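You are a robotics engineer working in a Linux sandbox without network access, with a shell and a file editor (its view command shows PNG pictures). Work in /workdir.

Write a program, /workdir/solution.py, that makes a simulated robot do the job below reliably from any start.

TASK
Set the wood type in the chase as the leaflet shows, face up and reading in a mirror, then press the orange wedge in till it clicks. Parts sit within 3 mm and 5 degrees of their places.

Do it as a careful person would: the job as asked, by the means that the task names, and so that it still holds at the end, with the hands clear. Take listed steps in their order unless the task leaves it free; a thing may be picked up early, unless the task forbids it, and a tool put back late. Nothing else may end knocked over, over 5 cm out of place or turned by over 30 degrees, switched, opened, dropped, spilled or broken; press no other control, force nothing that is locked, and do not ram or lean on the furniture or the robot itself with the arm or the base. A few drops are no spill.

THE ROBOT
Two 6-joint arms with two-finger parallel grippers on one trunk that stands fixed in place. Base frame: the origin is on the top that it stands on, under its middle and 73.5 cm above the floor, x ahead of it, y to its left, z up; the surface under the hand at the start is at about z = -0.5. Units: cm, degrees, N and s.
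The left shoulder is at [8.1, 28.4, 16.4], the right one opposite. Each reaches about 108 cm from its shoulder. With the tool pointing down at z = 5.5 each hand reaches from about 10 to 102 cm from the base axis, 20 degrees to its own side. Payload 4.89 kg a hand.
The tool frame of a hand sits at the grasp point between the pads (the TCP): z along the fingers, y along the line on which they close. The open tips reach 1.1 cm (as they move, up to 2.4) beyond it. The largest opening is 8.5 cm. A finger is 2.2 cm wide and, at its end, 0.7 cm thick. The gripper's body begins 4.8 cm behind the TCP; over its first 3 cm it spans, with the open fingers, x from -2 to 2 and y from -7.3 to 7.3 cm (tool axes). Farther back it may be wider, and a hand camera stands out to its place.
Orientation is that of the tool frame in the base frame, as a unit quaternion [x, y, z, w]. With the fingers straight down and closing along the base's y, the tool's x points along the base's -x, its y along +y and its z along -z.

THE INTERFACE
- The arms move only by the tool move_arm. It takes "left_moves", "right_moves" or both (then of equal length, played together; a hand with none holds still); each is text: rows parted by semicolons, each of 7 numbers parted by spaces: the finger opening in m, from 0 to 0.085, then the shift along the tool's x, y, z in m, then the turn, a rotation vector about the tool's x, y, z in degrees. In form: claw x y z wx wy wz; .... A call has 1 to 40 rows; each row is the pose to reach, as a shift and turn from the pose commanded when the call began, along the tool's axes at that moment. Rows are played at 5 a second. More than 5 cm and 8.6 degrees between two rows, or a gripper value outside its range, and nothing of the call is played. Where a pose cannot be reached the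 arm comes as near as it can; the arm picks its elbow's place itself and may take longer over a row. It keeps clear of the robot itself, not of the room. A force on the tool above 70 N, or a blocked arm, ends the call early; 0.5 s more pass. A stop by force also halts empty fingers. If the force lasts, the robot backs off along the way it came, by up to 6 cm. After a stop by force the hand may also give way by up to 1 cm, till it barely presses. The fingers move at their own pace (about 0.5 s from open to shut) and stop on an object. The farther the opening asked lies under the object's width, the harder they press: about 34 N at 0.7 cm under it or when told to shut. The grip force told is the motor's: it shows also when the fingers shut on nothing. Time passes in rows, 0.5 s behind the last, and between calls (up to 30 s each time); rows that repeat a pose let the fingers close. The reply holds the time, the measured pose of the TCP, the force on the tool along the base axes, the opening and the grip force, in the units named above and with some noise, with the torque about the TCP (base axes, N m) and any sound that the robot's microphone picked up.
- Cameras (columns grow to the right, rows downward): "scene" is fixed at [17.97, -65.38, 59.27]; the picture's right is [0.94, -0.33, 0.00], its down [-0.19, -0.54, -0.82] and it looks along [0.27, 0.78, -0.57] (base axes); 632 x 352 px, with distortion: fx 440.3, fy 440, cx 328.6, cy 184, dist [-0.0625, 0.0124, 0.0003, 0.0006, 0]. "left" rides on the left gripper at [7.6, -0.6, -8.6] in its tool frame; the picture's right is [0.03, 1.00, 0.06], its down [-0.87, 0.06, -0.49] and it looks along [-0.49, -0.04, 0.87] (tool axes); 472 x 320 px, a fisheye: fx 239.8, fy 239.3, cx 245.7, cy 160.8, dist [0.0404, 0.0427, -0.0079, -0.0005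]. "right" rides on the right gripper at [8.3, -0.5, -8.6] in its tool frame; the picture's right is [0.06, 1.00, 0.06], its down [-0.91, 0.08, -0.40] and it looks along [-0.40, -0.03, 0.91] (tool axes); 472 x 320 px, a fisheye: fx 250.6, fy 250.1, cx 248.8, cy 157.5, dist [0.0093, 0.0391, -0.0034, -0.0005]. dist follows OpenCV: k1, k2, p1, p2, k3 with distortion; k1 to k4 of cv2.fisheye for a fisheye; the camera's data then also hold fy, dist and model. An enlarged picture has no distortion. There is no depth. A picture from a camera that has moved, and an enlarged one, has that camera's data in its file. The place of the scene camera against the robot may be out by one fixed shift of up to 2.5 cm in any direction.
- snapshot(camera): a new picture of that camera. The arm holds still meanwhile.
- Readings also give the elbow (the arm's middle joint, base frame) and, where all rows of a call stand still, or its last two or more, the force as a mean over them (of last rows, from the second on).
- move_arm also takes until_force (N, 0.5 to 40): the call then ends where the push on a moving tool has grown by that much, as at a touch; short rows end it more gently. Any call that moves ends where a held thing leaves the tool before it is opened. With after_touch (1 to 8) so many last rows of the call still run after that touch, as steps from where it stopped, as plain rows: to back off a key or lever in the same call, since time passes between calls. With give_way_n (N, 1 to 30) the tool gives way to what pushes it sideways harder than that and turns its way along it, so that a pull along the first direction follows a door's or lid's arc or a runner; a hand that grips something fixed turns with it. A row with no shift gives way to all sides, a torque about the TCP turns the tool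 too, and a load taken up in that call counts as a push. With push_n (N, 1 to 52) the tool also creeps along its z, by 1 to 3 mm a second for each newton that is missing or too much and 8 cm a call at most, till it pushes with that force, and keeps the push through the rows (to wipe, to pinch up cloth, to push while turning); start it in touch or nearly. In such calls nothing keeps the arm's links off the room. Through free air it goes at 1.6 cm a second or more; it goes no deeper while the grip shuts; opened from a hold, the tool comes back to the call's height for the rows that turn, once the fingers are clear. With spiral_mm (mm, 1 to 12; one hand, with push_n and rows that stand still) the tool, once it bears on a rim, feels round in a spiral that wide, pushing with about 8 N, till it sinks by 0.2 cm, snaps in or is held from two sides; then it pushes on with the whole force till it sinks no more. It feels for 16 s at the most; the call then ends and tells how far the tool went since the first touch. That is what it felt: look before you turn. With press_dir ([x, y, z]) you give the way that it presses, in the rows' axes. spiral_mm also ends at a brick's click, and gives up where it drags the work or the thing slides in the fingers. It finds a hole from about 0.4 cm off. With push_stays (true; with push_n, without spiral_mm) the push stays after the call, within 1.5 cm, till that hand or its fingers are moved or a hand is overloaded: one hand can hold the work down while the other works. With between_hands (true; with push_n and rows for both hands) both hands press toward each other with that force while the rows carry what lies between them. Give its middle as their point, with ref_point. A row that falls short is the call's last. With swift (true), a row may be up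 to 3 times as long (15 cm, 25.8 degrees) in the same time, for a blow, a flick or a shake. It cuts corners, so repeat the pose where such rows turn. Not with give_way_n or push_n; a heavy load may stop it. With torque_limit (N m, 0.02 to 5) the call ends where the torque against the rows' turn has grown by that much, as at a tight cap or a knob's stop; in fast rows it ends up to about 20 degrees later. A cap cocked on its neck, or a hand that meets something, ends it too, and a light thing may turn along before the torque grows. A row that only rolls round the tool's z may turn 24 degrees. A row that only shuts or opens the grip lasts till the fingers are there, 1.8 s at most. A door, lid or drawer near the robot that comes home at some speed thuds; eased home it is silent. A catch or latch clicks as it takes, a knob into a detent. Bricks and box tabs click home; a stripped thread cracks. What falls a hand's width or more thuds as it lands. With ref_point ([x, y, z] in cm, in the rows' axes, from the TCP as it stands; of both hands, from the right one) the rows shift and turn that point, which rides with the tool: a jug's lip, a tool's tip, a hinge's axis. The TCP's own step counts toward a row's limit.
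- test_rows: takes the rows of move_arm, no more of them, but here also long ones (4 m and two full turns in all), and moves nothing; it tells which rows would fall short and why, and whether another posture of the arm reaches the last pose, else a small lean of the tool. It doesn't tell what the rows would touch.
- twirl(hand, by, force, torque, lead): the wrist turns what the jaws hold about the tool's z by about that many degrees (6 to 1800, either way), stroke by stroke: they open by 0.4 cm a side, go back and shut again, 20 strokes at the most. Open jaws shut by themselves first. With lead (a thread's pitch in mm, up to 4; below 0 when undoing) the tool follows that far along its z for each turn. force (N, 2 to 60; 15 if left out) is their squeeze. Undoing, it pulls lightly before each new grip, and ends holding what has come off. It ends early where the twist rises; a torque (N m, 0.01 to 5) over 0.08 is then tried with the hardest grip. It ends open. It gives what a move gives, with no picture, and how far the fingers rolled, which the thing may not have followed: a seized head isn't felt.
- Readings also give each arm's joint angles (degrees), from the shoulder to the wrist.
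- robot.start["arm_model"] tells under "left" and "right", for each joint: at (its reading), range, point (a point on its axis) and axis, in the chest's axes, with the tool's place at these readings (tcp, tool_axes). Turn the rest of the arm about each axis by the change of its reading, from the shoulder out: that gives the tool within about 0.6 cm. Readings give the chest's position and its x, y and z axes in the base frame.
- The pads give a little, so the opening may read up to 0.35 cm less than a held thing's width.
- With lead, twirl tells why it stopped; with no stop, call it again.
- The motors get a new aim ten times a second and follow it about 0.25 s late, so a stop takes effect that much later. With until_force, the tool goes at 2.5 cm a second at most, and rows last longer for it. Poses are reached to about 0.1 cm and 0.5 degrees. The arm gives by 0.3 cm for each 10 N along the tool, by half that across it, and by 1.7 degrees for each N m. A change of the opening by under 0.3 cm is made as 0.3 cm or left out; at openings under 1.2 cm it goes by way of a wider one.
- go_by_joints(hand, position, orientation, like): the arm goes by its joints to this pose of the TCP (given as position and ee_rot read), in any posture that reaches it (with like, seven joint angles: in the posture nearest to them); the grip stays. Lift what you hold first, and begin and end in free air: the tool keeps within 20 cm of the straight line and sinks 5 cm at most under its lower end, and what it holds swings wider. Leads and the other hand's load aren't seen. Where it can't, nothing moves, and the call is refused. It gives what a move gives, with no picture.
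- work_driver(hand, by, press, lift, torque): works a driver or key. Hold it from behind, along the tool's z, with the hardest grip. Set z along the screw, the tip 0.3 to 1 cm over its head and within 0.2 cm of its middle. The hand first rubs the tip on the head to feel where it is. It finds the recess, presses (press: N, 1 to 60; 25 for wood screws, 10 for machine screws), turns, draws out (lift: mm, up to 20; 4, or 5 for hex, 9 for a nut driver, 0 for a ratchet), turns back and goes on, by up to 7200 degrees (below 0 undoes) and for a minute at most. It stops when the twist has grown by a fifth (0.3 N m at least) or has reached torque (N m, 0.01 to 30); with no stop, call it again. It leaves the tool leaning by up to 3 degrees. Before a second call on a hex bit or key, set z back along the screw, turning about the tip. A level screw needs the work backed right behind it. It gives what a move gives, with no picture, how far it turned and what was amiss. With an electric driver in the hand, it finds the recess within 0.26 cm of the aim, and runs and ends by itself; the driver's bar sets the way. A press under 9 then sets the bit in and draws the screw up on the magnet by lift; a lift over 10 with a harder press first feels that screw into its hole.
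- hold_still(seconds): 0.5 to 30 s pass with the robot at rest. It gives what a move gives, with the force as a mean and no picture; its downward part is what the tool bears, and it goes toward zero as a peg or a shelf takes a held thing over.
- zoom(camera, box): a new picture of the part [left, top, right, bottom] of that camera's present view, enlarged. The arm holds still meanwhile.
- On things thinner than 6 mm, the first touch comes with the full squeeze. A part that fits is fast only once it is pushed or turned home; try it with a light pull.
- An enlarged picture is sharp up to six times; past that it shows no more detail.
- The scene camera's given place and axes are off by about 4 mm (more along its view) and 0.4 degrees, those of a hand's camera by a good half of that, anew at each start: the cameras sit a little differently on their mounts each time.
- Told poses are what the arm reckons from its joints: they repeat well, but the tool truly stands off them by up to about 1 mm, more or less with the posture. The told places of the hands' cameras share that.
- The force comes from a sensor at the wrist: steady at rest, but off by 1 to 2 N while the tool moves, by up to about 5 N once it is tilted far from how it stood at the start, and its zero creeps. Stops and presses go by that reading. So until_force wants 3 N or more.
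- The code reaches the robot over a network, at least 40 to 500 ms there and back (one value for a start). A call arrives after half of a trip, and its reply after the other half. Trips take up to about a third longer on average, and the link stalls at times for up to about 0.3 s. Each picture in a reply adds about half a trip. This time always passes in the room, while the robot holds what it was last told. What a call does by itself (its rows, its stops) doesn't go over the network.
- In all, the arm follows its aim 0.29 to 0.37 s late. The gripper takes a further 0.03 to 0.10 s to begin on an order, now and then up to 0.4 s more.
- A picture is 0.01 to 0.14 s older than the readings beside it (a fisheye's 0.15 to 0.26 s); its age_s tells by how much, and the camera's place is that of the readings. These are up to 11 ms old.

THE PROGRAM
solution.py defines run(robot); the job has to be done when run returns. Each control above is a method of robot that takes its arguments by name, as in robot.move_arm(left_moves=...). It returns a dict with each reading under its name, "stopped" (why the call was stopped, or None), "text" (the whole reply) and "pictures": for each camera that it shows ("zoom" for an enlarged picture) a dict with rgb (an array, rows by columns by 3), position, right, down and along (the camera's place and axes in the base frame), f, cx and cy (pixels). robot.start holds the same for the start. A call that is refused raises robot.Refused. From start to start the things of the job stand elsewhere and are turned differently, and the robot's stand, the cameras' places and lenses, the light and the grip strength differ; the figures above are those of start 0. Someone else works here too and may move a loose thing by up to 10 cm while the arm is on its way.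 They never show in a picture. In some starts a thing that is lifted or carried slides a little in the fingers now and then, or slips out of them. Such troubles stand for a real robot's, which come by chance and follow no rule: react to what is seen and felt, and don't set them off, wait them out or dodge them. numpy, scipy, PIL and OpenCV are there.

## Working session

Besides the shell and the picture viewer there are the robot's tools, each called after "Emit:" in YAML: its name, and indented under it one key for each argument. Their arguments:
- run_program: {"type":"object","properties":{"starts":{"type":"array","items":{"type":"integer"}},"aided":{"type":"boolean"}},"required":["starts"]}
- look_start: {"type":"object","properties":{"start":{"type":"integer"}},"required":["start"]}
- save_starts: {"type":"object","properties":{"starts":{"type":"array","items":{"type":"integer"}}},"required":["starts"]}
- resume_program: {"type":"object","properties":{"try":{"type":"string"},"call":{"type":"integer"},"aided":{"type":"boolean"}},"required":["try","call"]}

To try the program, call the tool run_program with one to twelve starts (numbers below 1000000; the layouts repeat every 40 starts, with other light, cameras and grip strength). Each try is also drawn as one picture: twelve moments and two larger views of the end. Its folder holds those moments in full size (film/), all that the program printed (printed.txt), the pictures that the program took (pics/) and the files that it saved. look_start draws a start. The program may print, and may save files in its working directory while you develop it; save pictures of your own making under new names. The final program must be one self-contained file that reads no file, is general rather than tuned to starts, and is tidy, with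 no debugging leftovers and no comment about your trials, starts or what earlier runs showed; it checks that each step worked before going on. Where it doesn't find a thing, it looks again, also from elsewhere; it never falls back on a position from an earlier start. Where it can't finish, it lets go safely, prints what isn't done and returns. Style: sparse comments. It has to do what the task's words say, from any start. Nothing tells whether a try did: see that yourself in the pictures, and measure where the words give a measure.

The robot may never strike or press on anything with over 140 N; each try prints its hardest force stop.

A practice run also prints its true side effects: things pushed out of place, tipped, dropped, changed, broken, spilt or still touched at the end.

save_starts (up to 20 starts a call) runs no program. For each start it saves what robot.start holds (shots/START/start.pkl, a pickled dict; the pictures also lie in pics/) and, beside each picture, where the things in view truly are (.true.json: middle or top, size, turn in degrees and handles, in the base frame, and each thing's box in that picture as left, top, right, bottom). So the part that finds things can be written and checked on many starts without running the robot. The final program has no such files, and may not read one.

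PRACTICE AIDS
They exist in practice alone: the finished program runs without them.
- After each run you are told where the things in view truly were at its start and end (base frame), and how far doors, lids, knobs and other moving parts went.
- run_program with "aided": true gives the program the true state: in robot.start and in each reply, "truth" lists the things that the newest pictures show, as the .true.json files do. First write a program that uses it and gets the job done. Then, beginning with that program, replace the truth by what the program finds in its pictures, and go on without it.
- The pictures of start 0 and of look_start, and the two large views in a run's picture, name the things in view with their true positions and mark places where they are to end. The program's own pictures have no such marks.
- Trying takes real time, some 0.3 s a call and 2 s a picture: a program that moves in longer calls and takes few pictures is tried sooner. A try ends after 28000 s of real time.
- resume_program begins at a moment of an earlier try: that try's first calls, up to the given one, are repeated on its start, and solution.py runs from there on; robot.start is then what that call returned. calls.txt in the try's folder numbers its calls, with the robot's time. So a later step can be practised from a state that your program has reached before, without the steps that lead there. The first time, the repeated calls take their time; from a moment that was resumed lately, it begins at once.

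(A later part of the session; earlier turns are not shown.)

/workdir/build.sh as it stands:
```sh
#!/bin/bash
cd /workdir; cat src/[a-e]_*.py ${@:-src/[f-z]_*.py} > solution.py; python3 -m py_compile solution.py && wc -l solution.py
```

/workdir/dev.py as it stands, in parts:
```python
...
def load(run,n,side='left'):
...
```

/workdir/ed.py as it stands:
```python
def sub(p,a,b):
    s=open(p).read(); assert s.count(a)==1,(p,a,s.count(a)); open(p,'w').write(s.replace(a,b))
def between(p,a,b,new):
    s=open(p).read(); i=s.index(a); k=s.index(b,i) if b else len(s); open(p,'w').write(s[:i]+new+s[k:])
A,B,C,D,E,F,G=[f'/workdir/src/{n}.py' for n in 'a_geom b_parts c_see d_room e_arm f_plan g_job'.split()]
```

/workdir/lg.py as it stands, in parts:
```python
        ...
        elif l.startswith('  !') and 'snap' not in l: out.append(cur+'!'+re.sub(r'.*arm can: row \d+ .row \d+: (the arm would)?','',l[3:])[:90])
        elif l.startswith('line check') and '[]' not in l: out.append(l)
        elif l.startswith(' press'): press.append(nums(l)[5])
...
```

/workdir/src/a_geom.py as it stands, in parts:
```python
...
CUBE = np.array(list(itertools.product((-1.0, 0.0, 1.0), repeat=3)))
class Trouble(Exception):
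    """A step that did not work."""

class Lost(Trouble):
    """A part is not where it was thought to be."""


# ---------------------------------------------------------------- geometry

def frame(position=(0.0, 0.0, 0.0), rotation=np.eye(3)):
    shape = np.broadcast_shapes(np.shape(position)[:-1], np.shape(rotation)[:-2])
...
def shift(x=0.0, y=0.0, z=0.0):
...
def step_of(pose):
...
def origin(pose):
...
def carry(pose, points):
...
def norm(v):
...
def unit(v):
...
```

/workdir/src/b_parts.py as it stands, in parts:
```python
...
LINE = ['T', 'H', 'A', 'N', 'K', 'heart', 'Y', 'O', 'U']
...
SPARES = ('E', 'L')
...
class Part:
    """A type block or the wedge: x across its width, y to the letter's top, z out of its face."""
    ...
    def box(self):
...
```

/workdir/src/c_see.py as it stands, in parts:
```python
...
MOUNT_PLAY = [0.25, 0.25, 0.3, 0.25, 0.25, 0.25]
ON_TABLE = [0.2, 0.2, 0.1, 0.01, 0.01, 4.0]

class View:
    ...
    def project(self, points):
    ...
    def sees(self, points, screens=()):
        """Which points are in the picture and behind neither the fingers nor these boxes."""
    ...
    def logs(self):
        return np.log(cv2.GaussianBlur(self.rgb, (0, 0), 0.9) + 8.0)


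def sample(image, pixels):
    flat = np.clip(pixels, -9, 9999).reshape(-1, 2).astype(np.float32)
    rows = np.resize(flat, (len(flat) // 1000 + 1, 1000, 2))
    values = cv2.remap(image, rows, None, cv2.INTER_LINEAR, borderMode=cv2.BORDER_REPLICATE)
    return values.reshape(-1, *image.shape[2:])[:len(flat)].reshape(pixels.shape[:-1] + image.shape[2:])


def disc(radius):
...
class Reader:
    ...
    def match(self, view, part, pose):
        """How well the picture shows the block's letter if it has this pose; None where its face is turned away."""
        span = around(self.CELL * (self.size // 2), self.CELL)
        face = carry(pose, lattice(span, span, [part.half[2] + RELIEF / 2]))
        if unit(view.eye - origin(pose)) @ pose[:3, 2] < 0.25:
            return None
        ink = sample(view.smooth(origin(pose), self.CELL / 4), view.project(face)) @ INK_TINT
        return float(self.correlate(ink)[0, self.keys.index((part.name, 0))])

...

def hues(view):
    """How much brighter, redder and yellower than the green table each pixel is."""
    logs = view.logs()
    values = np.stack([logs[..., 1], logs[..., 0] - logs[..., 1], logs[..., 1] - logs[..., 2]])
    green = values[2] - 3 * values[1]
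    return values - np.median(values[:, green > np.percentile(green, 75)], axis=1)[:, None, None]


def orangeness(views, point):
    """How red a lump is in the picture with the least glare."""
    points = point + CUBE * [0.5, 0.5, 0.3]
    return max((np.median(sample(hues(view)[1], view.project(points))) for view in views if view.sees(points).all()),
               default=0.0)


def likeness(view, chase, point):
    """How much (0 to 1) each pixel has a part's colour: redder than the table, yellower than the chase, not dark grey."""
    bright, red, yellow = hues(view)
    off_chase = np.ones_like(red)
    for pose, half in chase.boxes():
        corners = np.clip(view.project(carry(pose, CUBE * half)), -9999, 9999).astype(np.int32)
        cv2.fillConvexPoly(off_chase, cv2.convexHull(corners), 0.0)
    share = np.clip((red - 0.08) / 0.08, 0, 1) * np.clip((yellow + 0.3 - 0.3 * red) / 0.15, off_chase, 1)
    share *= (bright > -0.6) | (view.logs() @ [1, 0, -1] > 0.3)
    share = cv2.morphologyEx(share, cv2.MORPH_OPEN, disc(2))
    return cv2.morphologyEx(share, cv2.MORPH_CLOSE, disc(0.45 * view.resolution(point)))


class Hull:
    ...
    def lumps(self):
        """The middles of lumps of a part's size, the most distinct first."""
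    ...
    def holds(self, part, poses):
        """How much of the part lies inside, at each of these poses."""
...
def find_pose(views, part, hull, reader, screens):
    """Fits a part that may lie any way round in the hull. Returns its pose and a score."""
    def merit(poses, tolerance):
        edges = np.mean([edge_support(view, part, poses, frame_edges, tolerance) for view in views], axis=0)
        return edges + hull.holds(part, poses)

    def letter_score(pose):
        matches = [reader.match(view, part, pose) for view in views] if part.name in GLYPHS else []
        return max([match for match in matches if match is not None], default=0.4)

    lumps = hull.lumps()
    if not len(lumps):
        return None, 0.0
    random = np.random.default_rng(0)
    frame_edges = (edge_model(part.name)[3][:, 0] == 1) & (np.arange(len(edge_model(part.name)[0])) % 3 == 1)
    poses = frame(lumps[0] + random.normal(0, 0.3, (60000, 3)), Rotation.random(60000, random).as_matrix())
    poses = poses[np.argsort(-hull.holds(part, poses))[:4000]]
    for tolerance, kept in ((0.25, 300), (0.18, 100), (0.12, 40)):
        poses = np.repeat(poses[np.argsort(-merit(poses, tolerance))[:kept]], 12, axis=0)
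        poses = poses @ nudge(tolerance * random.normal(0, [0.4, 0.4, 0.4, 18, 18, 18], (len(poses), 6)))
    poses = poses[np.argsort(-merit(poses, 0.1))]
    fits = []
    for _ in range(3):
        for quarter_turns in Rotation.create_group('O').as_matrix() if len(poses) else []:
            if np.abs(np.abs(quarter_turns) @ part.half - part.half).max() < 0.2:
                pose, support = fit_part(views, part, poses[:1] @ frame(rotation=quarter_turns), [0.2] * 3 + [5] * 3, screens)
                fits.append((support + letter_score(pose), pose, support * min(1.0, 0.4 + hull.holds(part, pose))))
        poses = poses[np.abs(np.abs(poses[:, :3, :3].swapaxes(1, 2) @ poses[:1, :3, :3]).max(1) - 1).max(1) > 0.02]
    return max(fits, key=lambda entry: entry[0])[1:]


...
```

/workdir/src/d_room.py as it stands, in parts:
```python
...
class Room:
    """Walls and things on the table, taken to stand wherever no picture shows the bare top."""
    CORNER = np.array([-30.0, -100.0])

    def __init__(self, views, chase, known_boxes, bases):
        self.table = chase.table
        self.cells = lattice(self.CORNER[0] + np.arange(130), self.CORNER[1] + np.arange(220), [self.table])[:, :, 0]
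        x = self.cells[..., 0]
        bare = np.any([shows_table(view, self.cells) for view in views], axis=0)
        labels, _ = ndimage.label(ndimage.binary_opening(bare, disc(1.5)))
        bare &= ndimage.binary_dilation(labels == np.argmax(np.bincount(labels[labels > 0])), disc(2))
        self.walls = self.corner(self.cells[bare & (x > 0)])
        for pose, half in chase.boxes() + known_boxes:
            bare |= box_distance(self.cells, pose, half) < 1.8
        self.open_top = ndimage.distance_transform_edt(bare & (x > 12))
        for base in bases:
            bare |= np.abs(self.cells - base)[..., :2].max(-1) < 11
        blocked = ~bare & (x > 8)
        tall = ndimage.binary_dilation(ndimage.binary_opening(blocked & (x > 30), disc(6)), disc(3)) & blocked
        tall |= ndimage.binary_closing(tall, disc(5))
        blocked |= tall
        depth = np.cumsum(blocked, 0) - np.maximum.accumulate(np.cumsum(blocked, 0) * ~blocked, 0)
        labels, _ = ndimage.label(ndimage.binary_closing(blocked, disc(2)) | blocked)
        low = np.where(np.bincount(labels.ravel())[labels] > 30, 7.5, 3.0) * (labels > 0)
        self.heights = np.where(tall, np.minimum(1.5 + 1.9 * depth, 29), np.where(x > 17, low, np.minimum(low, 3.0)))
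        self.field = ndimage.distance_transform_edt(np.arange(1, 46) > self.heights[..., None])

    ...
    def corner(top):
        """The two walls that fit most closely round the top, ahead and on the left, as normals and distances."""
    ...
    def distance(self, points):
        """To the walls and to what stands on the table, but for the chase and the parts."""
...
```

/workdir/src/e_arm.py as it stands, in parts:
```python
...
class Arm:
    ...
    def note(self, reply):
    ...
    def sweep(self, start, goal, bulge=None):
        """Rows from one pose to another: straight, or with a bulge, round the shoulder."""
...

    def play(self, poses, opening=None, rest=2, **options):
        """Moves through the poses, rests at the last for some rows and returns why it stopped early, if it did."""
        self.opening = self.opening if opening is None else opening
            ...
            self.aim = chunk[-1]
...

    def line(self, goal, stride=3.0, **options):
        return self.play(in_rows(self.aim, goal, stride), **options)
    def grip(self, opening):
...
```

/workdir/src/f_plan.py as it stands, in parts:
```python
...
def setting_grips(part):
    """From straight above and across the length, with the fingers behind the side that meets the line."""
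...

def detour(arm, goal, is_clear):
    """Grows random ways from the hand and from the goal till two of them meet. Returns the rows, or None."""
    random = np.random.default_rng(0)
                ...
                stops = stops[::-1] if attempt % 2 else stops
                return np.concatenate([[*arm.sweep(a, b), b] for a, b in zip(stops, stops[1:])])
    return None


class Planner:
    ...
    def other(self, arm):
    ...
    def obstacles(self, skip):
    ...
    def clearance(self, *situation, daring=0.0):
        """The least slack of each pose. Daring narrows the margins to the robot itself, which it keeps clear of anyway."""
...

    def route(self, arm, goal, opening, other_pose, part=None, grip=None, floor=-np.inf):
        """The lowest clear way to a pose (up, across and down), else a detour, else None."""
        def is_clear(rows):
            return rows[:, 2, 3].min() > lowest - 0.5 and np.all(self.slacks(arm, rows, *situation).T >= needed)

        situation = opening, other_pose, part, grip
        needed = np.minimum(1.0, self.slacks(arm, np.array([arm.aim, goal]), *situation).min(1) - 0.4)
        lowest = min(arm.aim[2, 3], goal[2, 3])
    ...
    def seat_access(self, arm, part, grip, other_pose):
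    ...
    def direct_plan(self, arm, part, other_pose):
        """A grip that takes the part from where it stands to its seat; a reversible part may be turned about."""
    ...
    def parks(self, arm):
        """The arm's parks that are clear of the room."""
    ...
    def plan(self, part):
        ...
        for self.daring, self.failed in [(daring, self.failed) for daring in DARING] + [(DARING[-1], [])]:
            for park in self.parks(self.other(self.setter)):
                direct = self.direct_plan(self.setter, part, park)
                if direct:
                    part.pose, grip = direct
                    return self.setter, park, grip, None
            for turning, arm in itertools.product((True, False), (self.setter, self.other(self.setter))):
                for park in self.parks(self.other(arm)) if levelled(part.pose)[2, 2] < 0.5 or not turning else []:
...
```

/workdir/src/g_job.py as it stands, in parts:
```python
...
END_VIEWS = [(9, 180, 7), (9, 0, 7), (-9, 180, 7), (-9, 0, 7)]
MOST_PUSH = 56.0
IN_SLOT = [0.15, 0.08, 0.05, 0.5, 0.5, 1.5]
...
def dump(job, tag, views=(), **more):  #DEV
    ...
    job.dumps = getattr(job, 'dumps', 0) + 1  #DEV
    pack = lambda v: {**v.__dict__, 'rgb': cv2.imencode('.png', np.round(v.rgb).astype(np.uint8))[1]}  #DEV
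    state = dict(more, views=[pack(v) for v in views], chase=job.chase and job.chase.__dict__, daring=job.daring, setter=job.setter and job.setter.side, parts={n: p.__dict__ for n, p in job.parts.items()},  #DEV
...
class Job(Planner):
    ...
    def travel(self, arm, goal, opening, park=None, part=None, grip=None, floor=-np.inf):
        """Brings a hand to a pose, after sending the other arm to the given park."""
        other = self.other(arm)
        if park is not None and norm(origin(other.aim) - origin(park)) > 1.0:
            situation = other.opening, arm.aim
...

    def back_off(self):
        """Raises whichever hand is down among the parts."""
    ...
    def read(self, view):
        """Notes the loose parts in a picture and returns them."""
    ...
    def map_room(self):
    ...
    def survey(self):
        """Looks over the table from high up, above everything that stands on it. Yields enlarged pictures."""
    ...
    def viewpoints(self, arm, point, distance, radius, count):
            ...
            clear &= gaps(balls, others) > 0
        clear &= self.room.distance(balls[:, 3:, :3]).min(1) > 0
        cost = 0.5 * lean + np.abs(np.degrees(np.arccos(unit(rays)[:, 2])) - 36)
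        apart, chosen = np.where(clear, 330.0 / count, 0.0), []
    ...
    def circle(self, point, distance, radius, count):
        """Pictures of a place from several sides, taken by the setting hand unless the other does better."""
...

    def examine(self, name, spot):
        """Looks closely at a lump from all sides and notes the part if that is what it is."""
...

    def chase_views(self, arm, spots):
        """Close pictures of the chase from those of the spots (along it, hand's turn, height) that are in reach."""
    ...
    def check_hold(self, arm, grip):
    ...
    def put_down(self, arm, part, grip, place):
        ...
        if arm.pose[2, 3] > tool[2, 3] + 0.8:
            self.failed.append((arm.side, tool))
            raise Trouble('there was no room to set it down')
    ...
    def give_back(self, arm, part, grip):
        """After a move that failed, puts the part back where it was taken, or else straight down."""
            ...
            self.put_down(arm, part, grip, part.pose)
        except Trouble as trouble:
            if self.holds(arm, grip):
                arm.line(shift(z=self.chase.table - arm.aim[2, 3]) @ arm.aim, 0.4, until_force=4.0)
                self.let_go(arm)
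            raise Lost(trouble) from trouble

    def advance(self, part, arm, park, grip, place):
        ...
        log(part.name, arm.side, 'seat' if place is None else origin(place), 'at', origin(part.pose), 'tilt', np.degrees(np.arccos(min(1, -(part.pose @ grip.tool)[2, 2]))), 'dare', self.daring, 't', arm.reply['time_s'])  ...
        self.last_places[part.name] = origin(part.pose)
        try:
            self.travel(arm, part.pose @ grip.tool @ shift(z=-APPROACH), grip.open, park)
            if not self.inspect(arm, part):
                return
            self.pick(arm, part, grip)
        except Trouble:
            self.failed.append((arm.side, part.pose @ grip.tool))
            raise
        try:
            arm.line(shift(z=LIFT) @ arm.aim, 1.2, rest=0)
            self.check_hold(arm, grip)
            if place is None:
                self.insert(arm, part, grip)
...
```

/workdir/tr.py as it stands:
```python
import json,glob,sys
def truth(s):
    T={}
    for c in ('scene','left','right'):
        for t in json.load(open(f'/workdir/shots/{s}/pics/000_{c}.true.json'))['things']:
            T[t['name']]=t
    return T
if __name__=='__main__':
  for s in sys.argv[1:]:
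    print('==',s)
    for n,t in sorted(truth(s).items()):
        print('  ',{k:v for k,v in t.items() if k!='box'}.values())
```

```bash
cd /workdir && python3 - <<'E'
import glob,json,collections
from tr import truth
import os
c=collections.Counter()
for s in sorted(map(int,os.listdir('shots'))):
    T=truth(s)
    for n,t in T.items():
        if 'block' in n or 'wedge' in n:
            c[(n if 'wedge' in n else 'block', round(t['tilt']))]+=1
print(c)
E
sed -n 1,30p runs/019_start2/log.txt | cut -c1-400
```

```text
Counter({('block', 0): 503, ('lock wedge', 90): 50, ('block', 90): 25})
chase left 0.93 1.0 [28.33, 7.9, 1.3] 1.07
arrow -106.51
seen {'K': (0.79, 43.9, 1.9), 'O': (0.91, 32.2, 20.1), 'N': (0.88, 35.2, 29.5), 'T': (0.88, 33.1, 12.7), 'A': (0.94, 22.2, -11.7), 'U': (0.84, 28.9, -10.5), 'heart': (0.95, 36.0, -2.9), 'Y': (0.86, 39.2, -10.0), 'H': (0.82, 38.0, 6.7)}
touch 0.41 [-0.2, 0.6, 1.0] vision 0.34
arrow 374.93
calibrated left 6 0.94 [28.4, 7.87, 1.48] -82.38 1.0755 table -0.45 [-0.19, 0.03, -0.51, -0.29, 0.21, 0.1] 4 [0.0, -0.07, -0.45, -0.24, 0.0, -0.1]
seen {'K': (0.78, 44.0, 1.7), 'T': (0.87, 33.1, 12.6), 'O': (0.87, 32.2, 20.1), 'N': (0.87, 35.3, 29.6), 'A': (0.92, 22.1, -11.7), 'U': (0.82, 28.8, -10.5), 'L': (0.67, 32.4, -16.3), 'heart': (0.94, 36.1, -3.0), 'H': (0.84, 38.1, 6.8), 'Y': (0.84, 39.4, -10.1)}
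wedge lumps [[31.4, -15.13, 0.3]]
 circle left [31.4, -15.13, 0.3] 21.0 4 4
 examine wedge [31.4, -15.13, 0.3] 0.65 [31.83, -15.84, 0.47] up [-1.0, -0.0, -0.01]
T left seat at [33.1, 12.63, 0.81] tilt 0.0 dare 0.0 t 156.9
 confirm T 0.99 0.84 1.0 [0.02, -0.01, -0.0, -0.03, -0.25, 0.2]
 pick [-0.01, -0.05, -0.03] w 3.25 3.23 48.4 [-0.5, 0.7, 0.0]
 hold 0.98 [0.07, 0.03, -0.07, -0.05, -0.12, -0.13] rival 0.96 [0.08, 0.03, -0.09, -0.04, -0.08, -0.12] 
 down [-0.72, 0.03, 1.37] [-0.74, 0.03, 0.14] [0.1, 0.5, 0.1] 
 slide [-0.02, 0.02, 0.08] floor [-0.02, 0.02, 0.06]
 confirm T 0.9 0.81 1.0 [-0.04, -0.01, 0.03, -0.04, -0.44, 0.25]
H left seat at [38.12, 6.78, 0.8] tilt 0.0 dare 0.0 t 199.8
 confirm H 0.95 0.86 1.0 [-0.18, 0.12, -0.03, 0.0, -0.3, -0.05]
 pick [0.06, 0.02, -0.03] w 3.25 3.23 49.3 [0.5, 0.5, 0.5]
 hold 0.99 [0.04, 0.02, -0.09, 0.17, 0.33, -0.26] rival 0.99 [0.05, 0.02, -0.1, 0.16, 0.33, -0.27] 
 down [-0.74, 0.04, 1.41] [-0.74, 0.04, 0.17] [0.7, 0.1, -0.1] 
 slide [0.02, 0.03, 0.15] floor [-0.02, 0.02, 0.02]
 confirm H 0.94 0.79 1.0 [-0.05, -0.01, 0.07, 0.03, -0.48, 0.13]
A left seat at [22.09, -11.68, 0.77] tilt 0.0 dare 0.0 t 241.8
 confirm A 0.98 0.88 1.0 [-0.02, 0.11, -0.01, 0.08, -0.36, 0.49]
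 pick [-0.06, -0.01, -0.05] w 3.25 3.23 49.7 [-0.1, 1.1, 1.1]
 hold 0.93 [0.01, -0.01, -0.08, -0.08, 0.39, 0.02] rival 0.95 [0.02, -0.01, -0.08, -0.08, 0.46, 0.01] 
 down [-0.68, 0.03, 1.39] [-0.7, 0.04, 0.16] [-0.1, 0.6, 0.0] 
 slide [-0.02, 0.04, 0.09] floor [-0.02, 0.05, 0.02]
```

```bash
cd /workdir && python3 - <<'E'
import glob,json,collections
from tr import truth
import os
c=collections.defaultdict(list)
for s in sorted(map(int,os.listdir('shots'))):
    T=truth(s)
    for n,t in T.items():
        if 'block' in n and t['tilt']>5: c[n].append((s,t['tilt']))
print(dict(c))
print([(s,[n[7] for n in truth(s) if n.startswith(('letter E','letter L','letter e','letter l'))]) for s in sorted(map(int,os.listdir('shots')))])
E
```

```text
{'letter l type block': [(3, 90), (4, 90), (16, 90), (19, 90), (21, 90), (22, 90), (24, 90), (37, 90), (39, 90), (44, 90), (84, 90), (1004, 90)], 'letter e type block': [(4, 90), (5, 90), (6, 90), (10, 90), (11, 90), (15, 90), (25, 90), (26, 90), (29, 90), (30, 90), (44, 90), (84, 90), (1004, 90)]}
[(0, ['l', 'e']), (1, ['e', 'l']), (2, []), (3, ['e', 'l']), (4, ['e', 'l']), (5, ['e', 'l']), (6, ['l', 'e']), (7, ['e', 'l']), (8, ['e', 'l']), (9, ['l', 'e']), (10, ['e']), (11, ['e', 'l']), (12, []), (13, ['l', 'e']), (14, ['e', 'l']), (15, ['e', 'l']), (16, ['e', 'l']), (17, ['l']), (18, ['l']), (19, ['e', 'l']), (20, ['l']), (21, ['e', 'l']), (22, ['l']), (23, ['l']), (24, ['e', 'l']), (25, ['l', 'e']), (26, ['e', 'l']), (27, ['e', 'l']), (28, ['l']), (29, ['l', 'e']), (30, ['l', 'e']), (31, ['l']), (32, []), (33, ['l']), (34, ['e']), (35, ['e', 'l']), (36, ['l']), (37, ['e', 'l']), (38, ['l']), (39, ['e', 'l']), (40, ['e', 'l']), (41, ['e', 'l']), (44, ['e', 'l']), (46, ['l']), (80, ['e', 'l']), (84, ['l', 'e']), (86, ['l']), (1000, ['e',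 'l']), (1004, ['e', 'l']), (500006, ['l'])]
```

```bash
cd /workdir && python3 tr.py 4 | cut -c1-200; python3 - <<'E'
from tr import truth
for s in range(40):
    T=truth(s)
    print(s,[(n,t.get('centre',t.get('top')),t['size'],t.get('yaw')) for n,t in T.items() if t.get('centre',t.get('top',[9]))[0]<8])
E
ls runs/020_start4; cat runs/020_start4/printed.txt | tail -5
```

```text
== 4
   dict_values(['dispenser cheek', [27.3, -18.0, 3.2], [0.9, 6.5, 6.9], 15.0, 0, [-0.3, 6.6]])
   dict_values(['heart type block', [25.9, 20.2, 0.4], [2.8, 3.1, 2.4], 115.0, 0, [-0.8, 1.6]])
   dict_values(['letter a type block', [40.8, 38.6, 0.4], [2.4, 3.1, 2.4], -121.0, 0, [-0.8, 1.6]])
   dict_values(['letter e type block', [41.5, 49.6, 0.2], [2.0, 3.2, 2.2], 96.0, 90, [-0.8, 1.2]])
   dict_values(['letter h type block', [19.4, 17.2, 0.4], [2.3, 3.1, 2.4], -128.0, 0, [-0.8, 1.6]])
   dict_values(['letter k type block', [43.7, 15.5, 0.4], [2.2, 3.1, 2.4], 114.0, 0, [-0.8, 1.6]])
   dict_values(['letter l type block', [42.7, -11.7, 0.7], [1.9, 3.2, 2.2], -119.0, 90, [-0.8, 2.3]])
   dict_values(['letter n type block', [33.2, -2.9, 0.4], [2.3, 3.1, 2.4], -35.0, 0, [-0.8, 1.6]])
   dict_values(['letter o type block', [16.3, 39.2, 0.4], [2.4, 3.1, 2.4], 95.0, 0, [-0.8, 1.6]])
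   dict_values(['letter t type block', [5.9, 13.1, 0.4], [2.1, 3.1, 2.4], 31.0, 0, [-0.8, 1.6]])
   dict_values(['letter u type block', [8.6, -12.1, 0.4], [2.1, 3.1, 2.4], -132.0, 0, [-0.8, 1.6]])
   dict_values(['letter y type block', [40.4, 21.9, 0.4], [2.2, 3.1, 2.4], 66.0, 0, [-0.8, 1.6]])
   dict_values(['lock wedge', [21.0, -1.9, 0.0], [1.6, 3.1, 2.3], 166.0, 90, [-0.8, 0.8]])
   dict_values(['type leaflet', [61.2, 17.6, 13.3], [44.6, 20.5, 28.2], -95.0, 0, [-0.8, 27.4]])
   dict_values(['yellow ribbon spool', [41.7, -22.2, 2.3], [5.0, 5.0, 2.5], 54.0, 90, [-0.2, 4.8]])
0 []
1 []
2 []
3 []
4 [('letter t type block', [5.9, 13.1, 0.4], [2.1, 3.1, 2.4], 31.0)]
5 []
6 []
7 []
8 []
9 []
10 []
11 []
12 []
13 [('letter h type block', [7.2, 58.7, 0.8], [2.2, 3.0, 2.3], 154.0)]
14 []
15 []
16 []
17 []
18 []
19 []
20 []
21 []
22 []
23 []
24 []
25 []
26 []
27 []
28 []
29 []
30 []
31 []
32 []
33 []
34 []
35 []
36 []
37 [('letter y type block', [6.8, 24.8, 0.3], [2.0, 2.8, 2.2], 34.0)]
38 []
39 []
01_stock.pkl
02_search.pkl
03_search.pkl
04_examine.pkl
05_hold.pkl
06_confirm.pkl
07_search.pkl
08_search.pkl
09_search.pkl
10_examine.pkl
11_examine.pkl
12_search.pkl
13_search.pkl
14_examine.pkl
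15_examine.pkl
16_search.pkl
17_examine.pkl
18_examine.pkl
19_search.pkl
20_search.pkl
21_examine.pkl
22_examine.pkl
23_search.pkl
24_examine.pkl
25_examine.pkl
26_search.pkl
27_examine.pkl
28_examine.pkl
29_search.pkl
30_examine.pkl
31_examine.pkl
32_search.pkl
33_examine.pkl
34_examine.pkl
35_search.pkl
36_examine.pkl
37_examine.pkl
38_search.pkl
39_examine.pkl
40_examine.pkl
41_search.pkl
42_examine.pkl
43_examine.pkl
44_search.pkl
45_examine.pkl
46_examine.pkl
47_search.pkl
48_examine.pkl
49_examine.pkl
calls.txt
film
film.png
log.txt
pics
printed.txt
solution.py
Not done: the O block was not found. Not set: O, U, wedge.
```

```bash
cd /workdir && python3 tr.py 37 | cut -c1-200; python3 - <<'E'
import pickle,json,cv2
for s in (37,0,4,13):
    d=pickle.load(open(f'shots/{s}/start.pkl','rb')); print(s,d['arm_model']['left']['point'][0],d['chest position'])
for c in ('scene','left','right'):
    for t in json.load(open(f'shots/37/pics/000_{c}.true.json'))['things']:
        if 'letter y' in t['name']: print(c,t)
im=cv2.imread('shots/37/pics/000_scene.png'); cv2.imwrite('v/a.png',cv2.resize(im,None,fx=2,fy=2,interpolation=cv2.INTER_CUBIC))
E
```

```text
== 37
   dict_values(['dispenser cheek', [34.5, -24.5, 3.2], [0.8, 6.4, 6.7], 21.0, 0, [-0.2, 6.5]])
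   dict_values(['heart type block', [43.1, 16.7, 0.3], [2.5, 2.8, 2.2], 123.0, 0, [-0.8, 1.4]])
   dict_values(['letter a type block', [40.2, 31.7, 0.3], [2.1, 2.8, 2.2], 5.0, 0, [-0.8, 1.4]])
   dict_values(['letter e type block', [24.7, 44.5, 0.4], [1.9, 3.0, 2.3], -125.0, 0, [-0.8, 1.5]])
   dict_values(['letter h type block', [29.6, -11.7, 0.3], [2.0, 2.8, 2.2], 66.0, 0, [-0.8, 1.4]])
   dict_values(['letter k type block', [34.1, -3.5, 0.3], [2.0, 2.8, 2.2], 135.0, 0, [-0.8, 1.4]])
   dict_values(['letter l type block', [37.1, -13.0, 0.1], [1.8, 2.9, 2.2], -88.0, 90, [-0.8, 1.0]])
   dict_values(['letter n type block', [44.4, 4.7, 0.3], [2.1, 2.8, 2.2], 46.0, 0, [-0.8, 1.4]])
   dict_values(['letter o type block', [10.5, 12.0, 0.3], [2.2, 2.8, 2.2], 145.0, 0, [-0.8, 1.4]])
   dict_values(['letter t type block', [35.2, 12.6, 0.3], [1.9, 2.8, 2.2], -172.0, 0, [-0.8, 1.4]])
   dict_values(['letter u type block', [30.5, 25.3, 0.3], [1.9, 2.8, 2.2], -133.0, 0, [-0.8, 1.4]])
   dict_values(['letter y type block', [6.8, 24.8, 0.3], [2.0, 2.8, 2.2], 34.0, 0, [-0.8, 1.4]])
   dict_values(['lock wedge', [40.3, -0.1, 0.0], [1.5, 2.8, 2.1], -166.0, 90, [-0.8, 0.7]])
   dict_values(['slotted rack', [37.1, -23.5, 0.0], [8.5, 9.0, 1.6], -69.0, 0, [-0.8, 0.8]])
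   dict_values(['type leaflet', [58.4, 21.5, 12.1], [40.7, 18.7, 25.7], -79.0, 0, [-0.8, 24.9]])
37 [6.0, 42.0, 0.0] [-0.01, 0.0, 16.39]
0 [6.0, 42.0, 0.0] [-0.0, 0.01, 16.38]
4 [6.0, 42.0, 0.0] [0.0, 0.01, 16.41]
13 [6.0, 42.0, 0.0] [0.0, 0.0, 16.4]
scene {'name': 'letter y type block', 'centre': [6.8, 24.8, 0.3], 'size': [2.0, 2.8, 2.2], 'yaw': 34.0, 'tilt': 0, 'foot_top_z': [-0.8, 1.4], 'box': [251, 242, 266, 257]}
left {'name': 'letter y type block', 'centre': [6.8, 24.8, 0.3], 'size': [2.0, 2.8, 2.2], 'yaw': 34.0, 'tilt': 0, 'foot_top_z': [-0.8, 1.4]}
right {'name': 'letter y type block', 'centre': [6.8, 24.8, 0.3], 'size': [2.0, 2.8, 2.2], 'yaw': 34.0, 'tilt': 0, 'foot_top_z': [-0.8, 1.4], 'box': [351, -70, 383, -41]}
```

View /workdir/v/a.png

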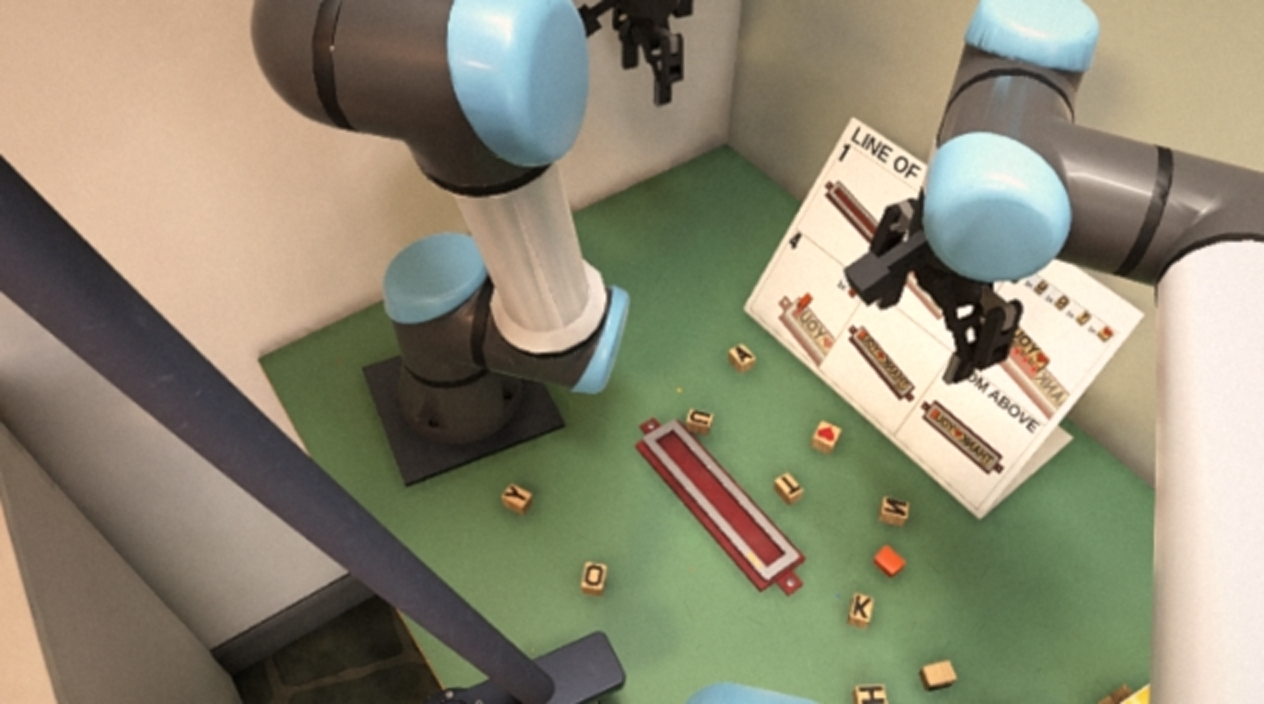

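```bash
cd /workdir && grep -h '^  !' runs/019*/log.txt runs/020*/log.txt | grep -v snap | cut -c1-520; grep -n -A12 '^O left' runs/020_start4/log.txt | cut -c1-260 | head -30
```

```text
  ! None {} ["left hand out of reach, approached as far as the arm can: row 2 (row 2: the arm would meet the robot's body; short by 0.7 cm and 0.0 degrees)"]
  ! None {} ["left hand out of reach, approached as far as the arm can: row 11 (row 11: the arm would meet the robot's body; short by 0.9 cm and 5.0 degrees)"]
  ! None {} ['left hand out of reach, approached as far as the arm can: row 2 (row 2: joint 6 at its end (1 is at the shoulder); short by 1.4 cm and 8.0 degrees)']
  ! None {} ['left hand out of reach, approached as far as the arm can: row 3 (row 3: joint 6 at its end (1 is at the shoulder); short by 3.8 cm and 6.0 degrees)']
  ! None {} ["left hand out of reach, approached as far as the arm can: row 4 (row 4: the arm would meet the robot's body; short by 0.4 cm and 0.0 degrees)"]
  ! stopped in row 16 (left hand): the held thing left the tool; the commanded pose is now the measured one {} []
  ! None {} ["left hand out of reach, approached as far as the arm can: row 2 (row 2: the arm would meet the robot's body; short by 0.7 cm and 0.0 degrees)"]
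  ! None {} ["left hand out of reach, approached as far as the arm can: row 11 (row 11: the arm would meet the robot's body; short by 0.9 cm and 5.0 degrees)"]
  ! stopped in row 3 (left hand): the arm was blocked (arm near the robot's body); the commanded pose is now the measured one {} []
  ! stopped in row 20 (left hand): the force on the tool passed its limit at 101 N (the readings are from after the stop); the commanded pose is now the measured one {} []
  ! stopped in row 4 (left hand): the force on the tool passed its limit at 93 N (the readings are from after the stop); the commanded pose is now the measured one {} []
  ! None {} ["left hand out of reach, approached as far as the arm can: row 3 (row 3: the arm would meet the robot's body; short by 2.3 cm and 1.0 degrees)"]
  ! None {} ["left hand out of reach, approached as far as the arm can: row 1 (row 1: the arm would meet the robot's body; short by 3.8 cm and 2.0 degrees)"]
  ! None {} ["left hand out of reach, approached as far as the arm can: row 1 (row 1: the arm would meet the robot's body; short by 0.8 cm and 7.0 degrees)"]
  ! None {'the left tool went since the first touch': [-0.05, -0.12, 0.03]} []
86:O left [24.0, 23.0, 0.26] at [16.22, 39.31, 0.3] tilt 50.0 dare 2.0 t 569.3
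87- confirm O 0.99 0.87 1.0 [-0.03, 0.01, -0.0, 0.37, -0.18, 0.08]
88- pick [-0.03, 0.04, -0.06] w 2.41 2.41 33.8 [0.2, 0.2, -0.6]
89-  ! None {} ["left hand out of reach, approached as far as the arm can: row 2 (row 2: the arm would meet the robot's body; short by 0.7 cm and 0.0 degrees)"]
90-SHORT left None [25.17, 21.42, 3.52] [25.11, 21.41, 6.54] ight_width: 8.53
91-right_gripper_force: 0.0
92-right_joint angles: [-5.1, -4.5, 0.0, 64.3, 60.0, 90.0, -0.4]
93-right_elbow: [2.81, -41.02, 58.8]
94-left joints allow a turn about the tool's z of: [160.0, -190.0]
95-chest position: [0.0, 0.01, 16.41]
96-chest axes: [[1.0, 0.0, 0.0], [0.0, 1.0, 0.0], [0.0, 0.0, 1.0]]
97-  ! None {} ["left hand out of reach, approached as far as the arm can: row 11 (row 11: the arm would meet the robot's body; short by 0.9 cm and 5.0 degrees)"]
98-SHORT left None [18.2, 38.51, 6.75] [18.16, 39.44, 6.55] ]
```

```bash
cd /workdir && cp -r src src_v3 && python3 - <<'E'
from ed import *
sub(A,'''class Lost(Trouble):
    """A part is not where it was thought to be."""
''','''class Lost(Trouble):
    """A part is not where it was thought to be."""


class Blocked(Trouble):
    """An arm cannot get to a pose."""
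''')

# pictures
sub(C,'''def orangeness(views, point):
    """How red a lump is in the picture with the least glare."""
    points = point + CUBE * [0.5, 0.5, 0.3]
    return max((np.median(sample(hues(view)[1], view.project(points))) for view in views if view.sees(points).all()),
               default=0.0)
''','''def redness(views, point, screens=()):
    """How red a lump is in the picture with the least glare."""
    points = point + CUBE * [0.5, 0.5, 0.3]
    views = [view for view in views if view.sees(points, screens).all()]
    return max((np.median(sample(view.hues[1], view.project(points))) for view in views), default=0.0)
''')
between(C,'def hues(view):','def redness','')
sub(C,'''        return np.log(cv2.GaussianBlur(self.rgb, (0, 0), 0.9) + 8.0)
''','''        return np.log(cv2.GaussianBlur(self.rgb, (0, 0), 0.9) + 8.0)

    @functools.cached_property
    def hues(self):
        """How much brighter, redder and yellower than the green table each pixel is."""
        logs = self.logs()
        values = np.stack([logs[..., 1], logs[..., 0] - logs[..., 1], logs[..., 1] - logs[..., 2]])
        green = values[2] - 3 * values[1]
        return values - np.median(values[:, green > np.percentile(green, 75)], axis=1)[:, None, None]
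''')
sub(C,'bright, red, yellow = hues(view)','bright, red, yellow = view.hues')
sub(C,'''ON_TABLE = [''','''REDDER_THAN_WOOD = 0.6
ON_TABLE = [''')
sub(C,'''    """Fits a part that may lie any way round in the hull. Returns its pose and a score."""''','''    """Fits a part that may lie any way round in the hull. Returns how well edges and letter match, the pose and a score."""''')
sub(C,'''        return None, 0.0
    random''','''        return 0.0, None, 0.0
    random''')
sub(C,'return max(fits, key=lambda entry: entry[0])[1:]','return max(fits, key=lambda entry: entry[0])')

# room
sub(D,'''        self.walls = self.corner(self.cells[bare & (x > 0)])
''','''        self.walls = self.corner(self.cells[bare & (x > 0)])
        backward = -self.walls[0][0]
        self.walls.append((backward, max(base @ backward for base in bases) + self.ROOM_BEHIND))
''')
sub(D,'''    CORNER = np.array([-30.0, -100.0])
''','''    CORNER = np.array([-30.0, -100.0])
    ROOM_BEHIND = 19.0
''')

# arm
between(E,'    def play(self, poses','    def line(self, goal','''    def moves(self, poses, opening):
        steps = step_of(inv(self.aim) @ poses) / [100, 100, 100, 1, 1, 1]
        for last, spin in zip(steps[:, 3:], steps[1:, 3:]):
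            spin -= 360 * unit(spin) * (norm(spin - last) > 180)
        rows = (' '.join(f'{value:.5f}' for value in (opening / 100, *step)) for step in steps)
        return {self.side + '_moves': ';'.join(rows)}

    def can_follow(self, poses, opening):
        picks = np.linspace(0, len(poses) - 1, min(len(poses), 40)).round().astype(int)
        try:
            return not self.robot.test_rows(**self.moves(poses[picks], opening)).get(self.side + ' hand would fall short')
        except self.robot.Refused:
            log('  ! test refused')  #DEV
            return True

    def play(self, poses, opening=None, rest=2, **options):
        """Moves through the poses, rests at the last for some rows and tells whether it was stopped on the way."""
        self.opening = self.opening if opening is None else opening
        poses = np.reshape(poses, (-1, 4, 4))
        poses = np.concatenate([poses] + [poses[-1:]] * rest)
        for chunk in np.array_split(poses, len(poses) // 22 + 1):
            self.note(self.robot.move_arm(**self.moves(chunk, self.opening), **options))
            self.aim = chunk[-1]
            self.clicked |= any(word in str(self.reply.get('heard')) for word in ('click', 'snap'))
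            odd = {k: v for k, v in self.reply.items() if not k.startswith(('left', 'right', 'chest', 'text', 'pict', 'stop', 'time'))}  #DEV
            if odd or (self.reply['stopped'] and 'as much as was asked' not in self.reply['stopped']) or 'out of reach' in self.reply['text']: log('  !', self.reply['stopped'], odd, [l for l in self.reply['text'].splitlines() if 'out of reach' in l])  #DEV
            if self.reply['stopped'] or 'out of reach' in self.reply['text']:
                self.aim = self.pose
                return True
        return False

''')

# planning
sub(F,'''def detour(arm, goal, is_clear):
    """Grows random ways from the hand and from the goal till two of them meet. Returns the rows, or None."""''','''def detours(arm, goal, is_clear):
    """Grows random ways from the hand and from the goal, and yields the rows whenever two of them meet."""''')
sub(F,'''                return np.concatenate([[*arm.sweep(a, b), b] for a, b in zip(stops, stops[1:])])
    return None
''','''                yield np.concatenate([[*arm.sweep(a, b), b] for a, b in zip(stops, stops[1:])])
''')
sub(F,'''    def route(self, arm, goal, opening, other_pose, part=None, grip=None, floor=-np.inf):
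        """The lowest clear way to a pose (up, across and down), else a detour, else None."""''','''    def routes(self, arm, goal, opening, part, grip, floor):
        """Clear ways to a pose: up, across and down, the lowest first, and then detours."""''')
sub(F,'situation = opening, other_pose, part, grip\n','situation = opening, self.other(arm).aim, part, grip\n')
sub(F,'''< -0.4:
            return None''','''< -0.4:
            return''')
sub(F,'''                return rows
        return detour(arm, goal, is_clear)
''','''                yield rows
        yield from itertools.islice(detours(arm, goal, is_clear), 12)

    def route(self, arm, goal, opening, part=None, grip=None, floor=-np.inf):
        """The first clear way that the robot agrees to, or None."""
        for rows in self.routes(arm, goal, opening, part, grip, floor):  #DEV
            if arm.can_follow(rows, opening): return rows  #DEV
            log('  vetoed', arm.side, origin(arm.aim), origin(goal), len(rows))  #DEV
        return None  #DEV
        ways = self.routes(arm, goal, opening, part, grip, floor)
        return next((rows for rows in ways if arm.can_follow(rows, opening)), None)
''')
sub(F,'''            for park in self.parks(self.other(self.setter)):
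                direct = self.direct_plan(self.setter, part, park)
                if direct:
                    part.pose, grip = direct
                    return self.setter, park, grip, None
''','''            parks = [park for park in self.parks(self.other(self.setter))
                     if any(self.seat_access(self.setter, part, grip, park) > 0 for grip in setting_grips(part))]
            if not parks:
                continue
            for park in parks:
                direct = self.direct_plan(self.setter, part, park)
                if direct:
                    part.pose, grip = direct
                    return self.setter, park, grip, None
''')

# job
between(G,'''        other = self.other(arm)
        if park is not None''','    def back_off','''        other, narrow = self.other(arm), min(opening, arm.opening)
        if park is not None and norm(origin(other.aim) - origin(park)) > 1.0:
            if self.clearance(other, park[None], other.opening, arm.aim) < 0 or self.route(other, park, other.opening) is None:
                self.travel(arm, self.parks(arm)[0], narrow, None, part, grip)
            self.travel(other, park, other.opening)
        rows = self.route(arm, goal, narrow, part, grip, floor)
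        if rows is None:
            dump(self, 'route', side=arm.side, goal=goal, opening=narrow, part=part and part.name, grip=grip and grip.__dict__, floor=floor); log('NOROUTE', arm.side, origin(arm.aim), origin(goal))  #DEV
            raise Blocked(f'no clear way for the {arm.side} arm')
        if arm.play(rows, narrow, rest=2 * (narrow == opening)) or norm(origin(arm.pose) - origin(goal)) > 0.7:
            log('SHORT', arm.side, origin(arm.pose), origin(goal))  #DEV
            arm.aim = arm.pose
            raise Blocked(f'the {arm.side} arm did not get through')
        if narrow < opening:
            arm.grip(opening)

''')
sub(G,'MOST_PUSH = 56.0','MOST_PUSH = 60.0')
sub(G,"        clear &= self.room.distance(balls[:, 3:, :3]).min(1) > 0\n","        clear &= (self.room.distance(balls[:, 3:, :3]).min(1) > 0) & (poses[:, 2, 3] > self.chase.table + 5.5)\n")
between(G,'    def examine(self','    def chase_views','''    def lumps(self, name, views, *extent):
        """Where the pictures show something that may be the part, the likeliest first."""
        def promise(spot):
            crowded = any(norm(origin(part.pose) - spot) < 3.0 for part in self.parts.values())
            remote = max(0.0, norm(spot - origin(self.chase.pose)) - 30)
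            return min(0.8, redness(views, spot)) - 0.35 * crowded - 0.03 * remote

        spots = self.hull(name, views, *extent).lumps()
        return sorted(spots, key=promise, reverse=True) if name == 'wedge' else spots

    def examine(self, name, spot):
        """Looks closely at a lump from all sides, notes it if it is the part or a spare, and tells if it is the part."""
        views, screens = self.circle(spot, 21.0, 5.0, 4), self.obstacles(None)
        if len(views) < 2:
            return False
        hull, best, found = self.hull(name, views, spot, 4.0, 0.2), 0.0, None
        for guess in [name] + [spare for spare in SPARES if spare not in self.parts and name != 'wedge']:
            part = Part(guess, self.chase.scale)
            match, part.pose, part.score = find_pose(views, part, hull, self.reader, screens)
            log(' examine', guess, spot, part.score, *([match, origin(part.pose), redness(views, origin(part.pose), screens).item(), 'up', part.pose[2, :3]] if part.score and redness(views, origin(part.pose), screens) else []))  #DEV
            if guess == name: dump(self, 'examine', views, name=name, spot=spot, pose=part.pose)  #DEV
            if part.score > 0.55 and match > best:
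                best, found = match + 0.15 * (guess == name), part
            if found is None or best > 1.7:
                break
        if found and (name == 'heart' or (name == 'wedge') == (redness(views, origin(found.pose), screens) > REDDER_THAN_WOOD)):
            self.parts[found.name] = found
            self.cleared.append(found.box())
        return name in self.parts

    def search(self, name):
        """Looks for a part where it was last seen, then from high up, then all round the chase."""
        log('search', name, self.last_places.get(name))  #DEV
        places = [carry(self.chase.pose, [x, y, 0.0]) for y in (-14, 14) for x in (-28, 28, -10, 10)]
        places += [carry(self.chase.pose, [x, y, 0.0]) for x, y in ((38, 0), (-38, 0), (0, 0), (15, -28), (-15, -28))]
        if name in self.last_places:
            last = np.array([*self.last_places[name][:2], self.chase.table + 1.0])
            places = [last, None] + sorted(places, key=lambda place: norm(place - last))
        checked = []
        for place in places:
            views = list(self.survey()) if place is None else self.circle(place, 32.0, 13.0, 3)
            dump(self, 'search', views, name=name, spot=place)  #DEV
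            for view in views:
                self.read(view)
            if name in self.parts and self.parts[name].score < 0.78:
                self.examine(name, origin(self.parts.pop(name).pose))
            if name not in self.parts and place is not None:
                spots = [spot for spot in self.lumps(name, views, place, 13.0, 0.4)
                         if sum(norm(spot - old) < 2.0 for old in checked) < 2][:3]
                checked += spots
                any(self.examine(name, spot) for spot in spots)
            if name in self.parts:
                return self.map_room()
        raise Trouble(f'the {name} block was not found')

    def find_wedge(self):
        self.parts = {name: part for name, part in self.parts.items()
                      if name in LINE or redness(self.tiles, origin(part.pose)) < REDDER_THAN_WOOD}
        spots = self.lumps('wedge', self.tiles, origin(self.chase.pose), 42.0, 0.5, 2.0)
        log('wedge lumps', np.array(spots[:3]))  #DEV
        if not any(self.examine('wedge', spot) for spot in spots[:3]):
            self.search('wedge')
        self.map_room()

''')
sub(G,'''            arm.line(shift(z=LIFT) @ arm.aim, 1.2, rest=0)
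            self.check_hold(arm, grip)
''','''            if arm.line(shift(z=LIFT) @ arm.aim, 1.2, rest=0) and self.holds(arm, grip):
                arm.line(tool @ shift(z=-APPROACH), 1.2, until_force=6.0)
            self.check_hold(arm, grip)
''')
sub(G,'''        self.last_places[part.name] = origin(part.pose)
        try:
            self.travel(arm, part.pose @ grip.tool @ shift(z=-APPROACH), grip.open, park)
''','''        self.last_places[part.name] = origin(part.pose)
        tool = part.pose @ grip.tool
        try:
            self.travel(arm, tool @ shift(z=-APPROACH), grip.open, park)
''')
sub(G,'self.failed.append((arm.side, part.pose @ grip.tool))','self.failed.append((arm.side, tool))')
sub(G,'''        except Trouble:
            self.give_back(arm, part, grip)
''','''        except Trouble as trouble:
            if isinstance(trouble, Blocked):
                self.failed.append((arm.side, tool))
            self.give_back(arm, part, grip)
''')
sub(G,"""    pack = lambda v: {**v.__dict__, 'rgb'""","""    pack = lambda v: {**{k: x for k, x in v.__dict__.items() if k != 'hues'}, 'rgb'""")
E
sed -i "s/        elif l.startswith('line check')/        elif l.startswith('  vetoed'): out.append('v')\n        elif l.startswith('line check')/" lg.py
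./build.sh; rm -rf runs/00* runs/01[0-8]*
```

```text
1694 solution.py
```

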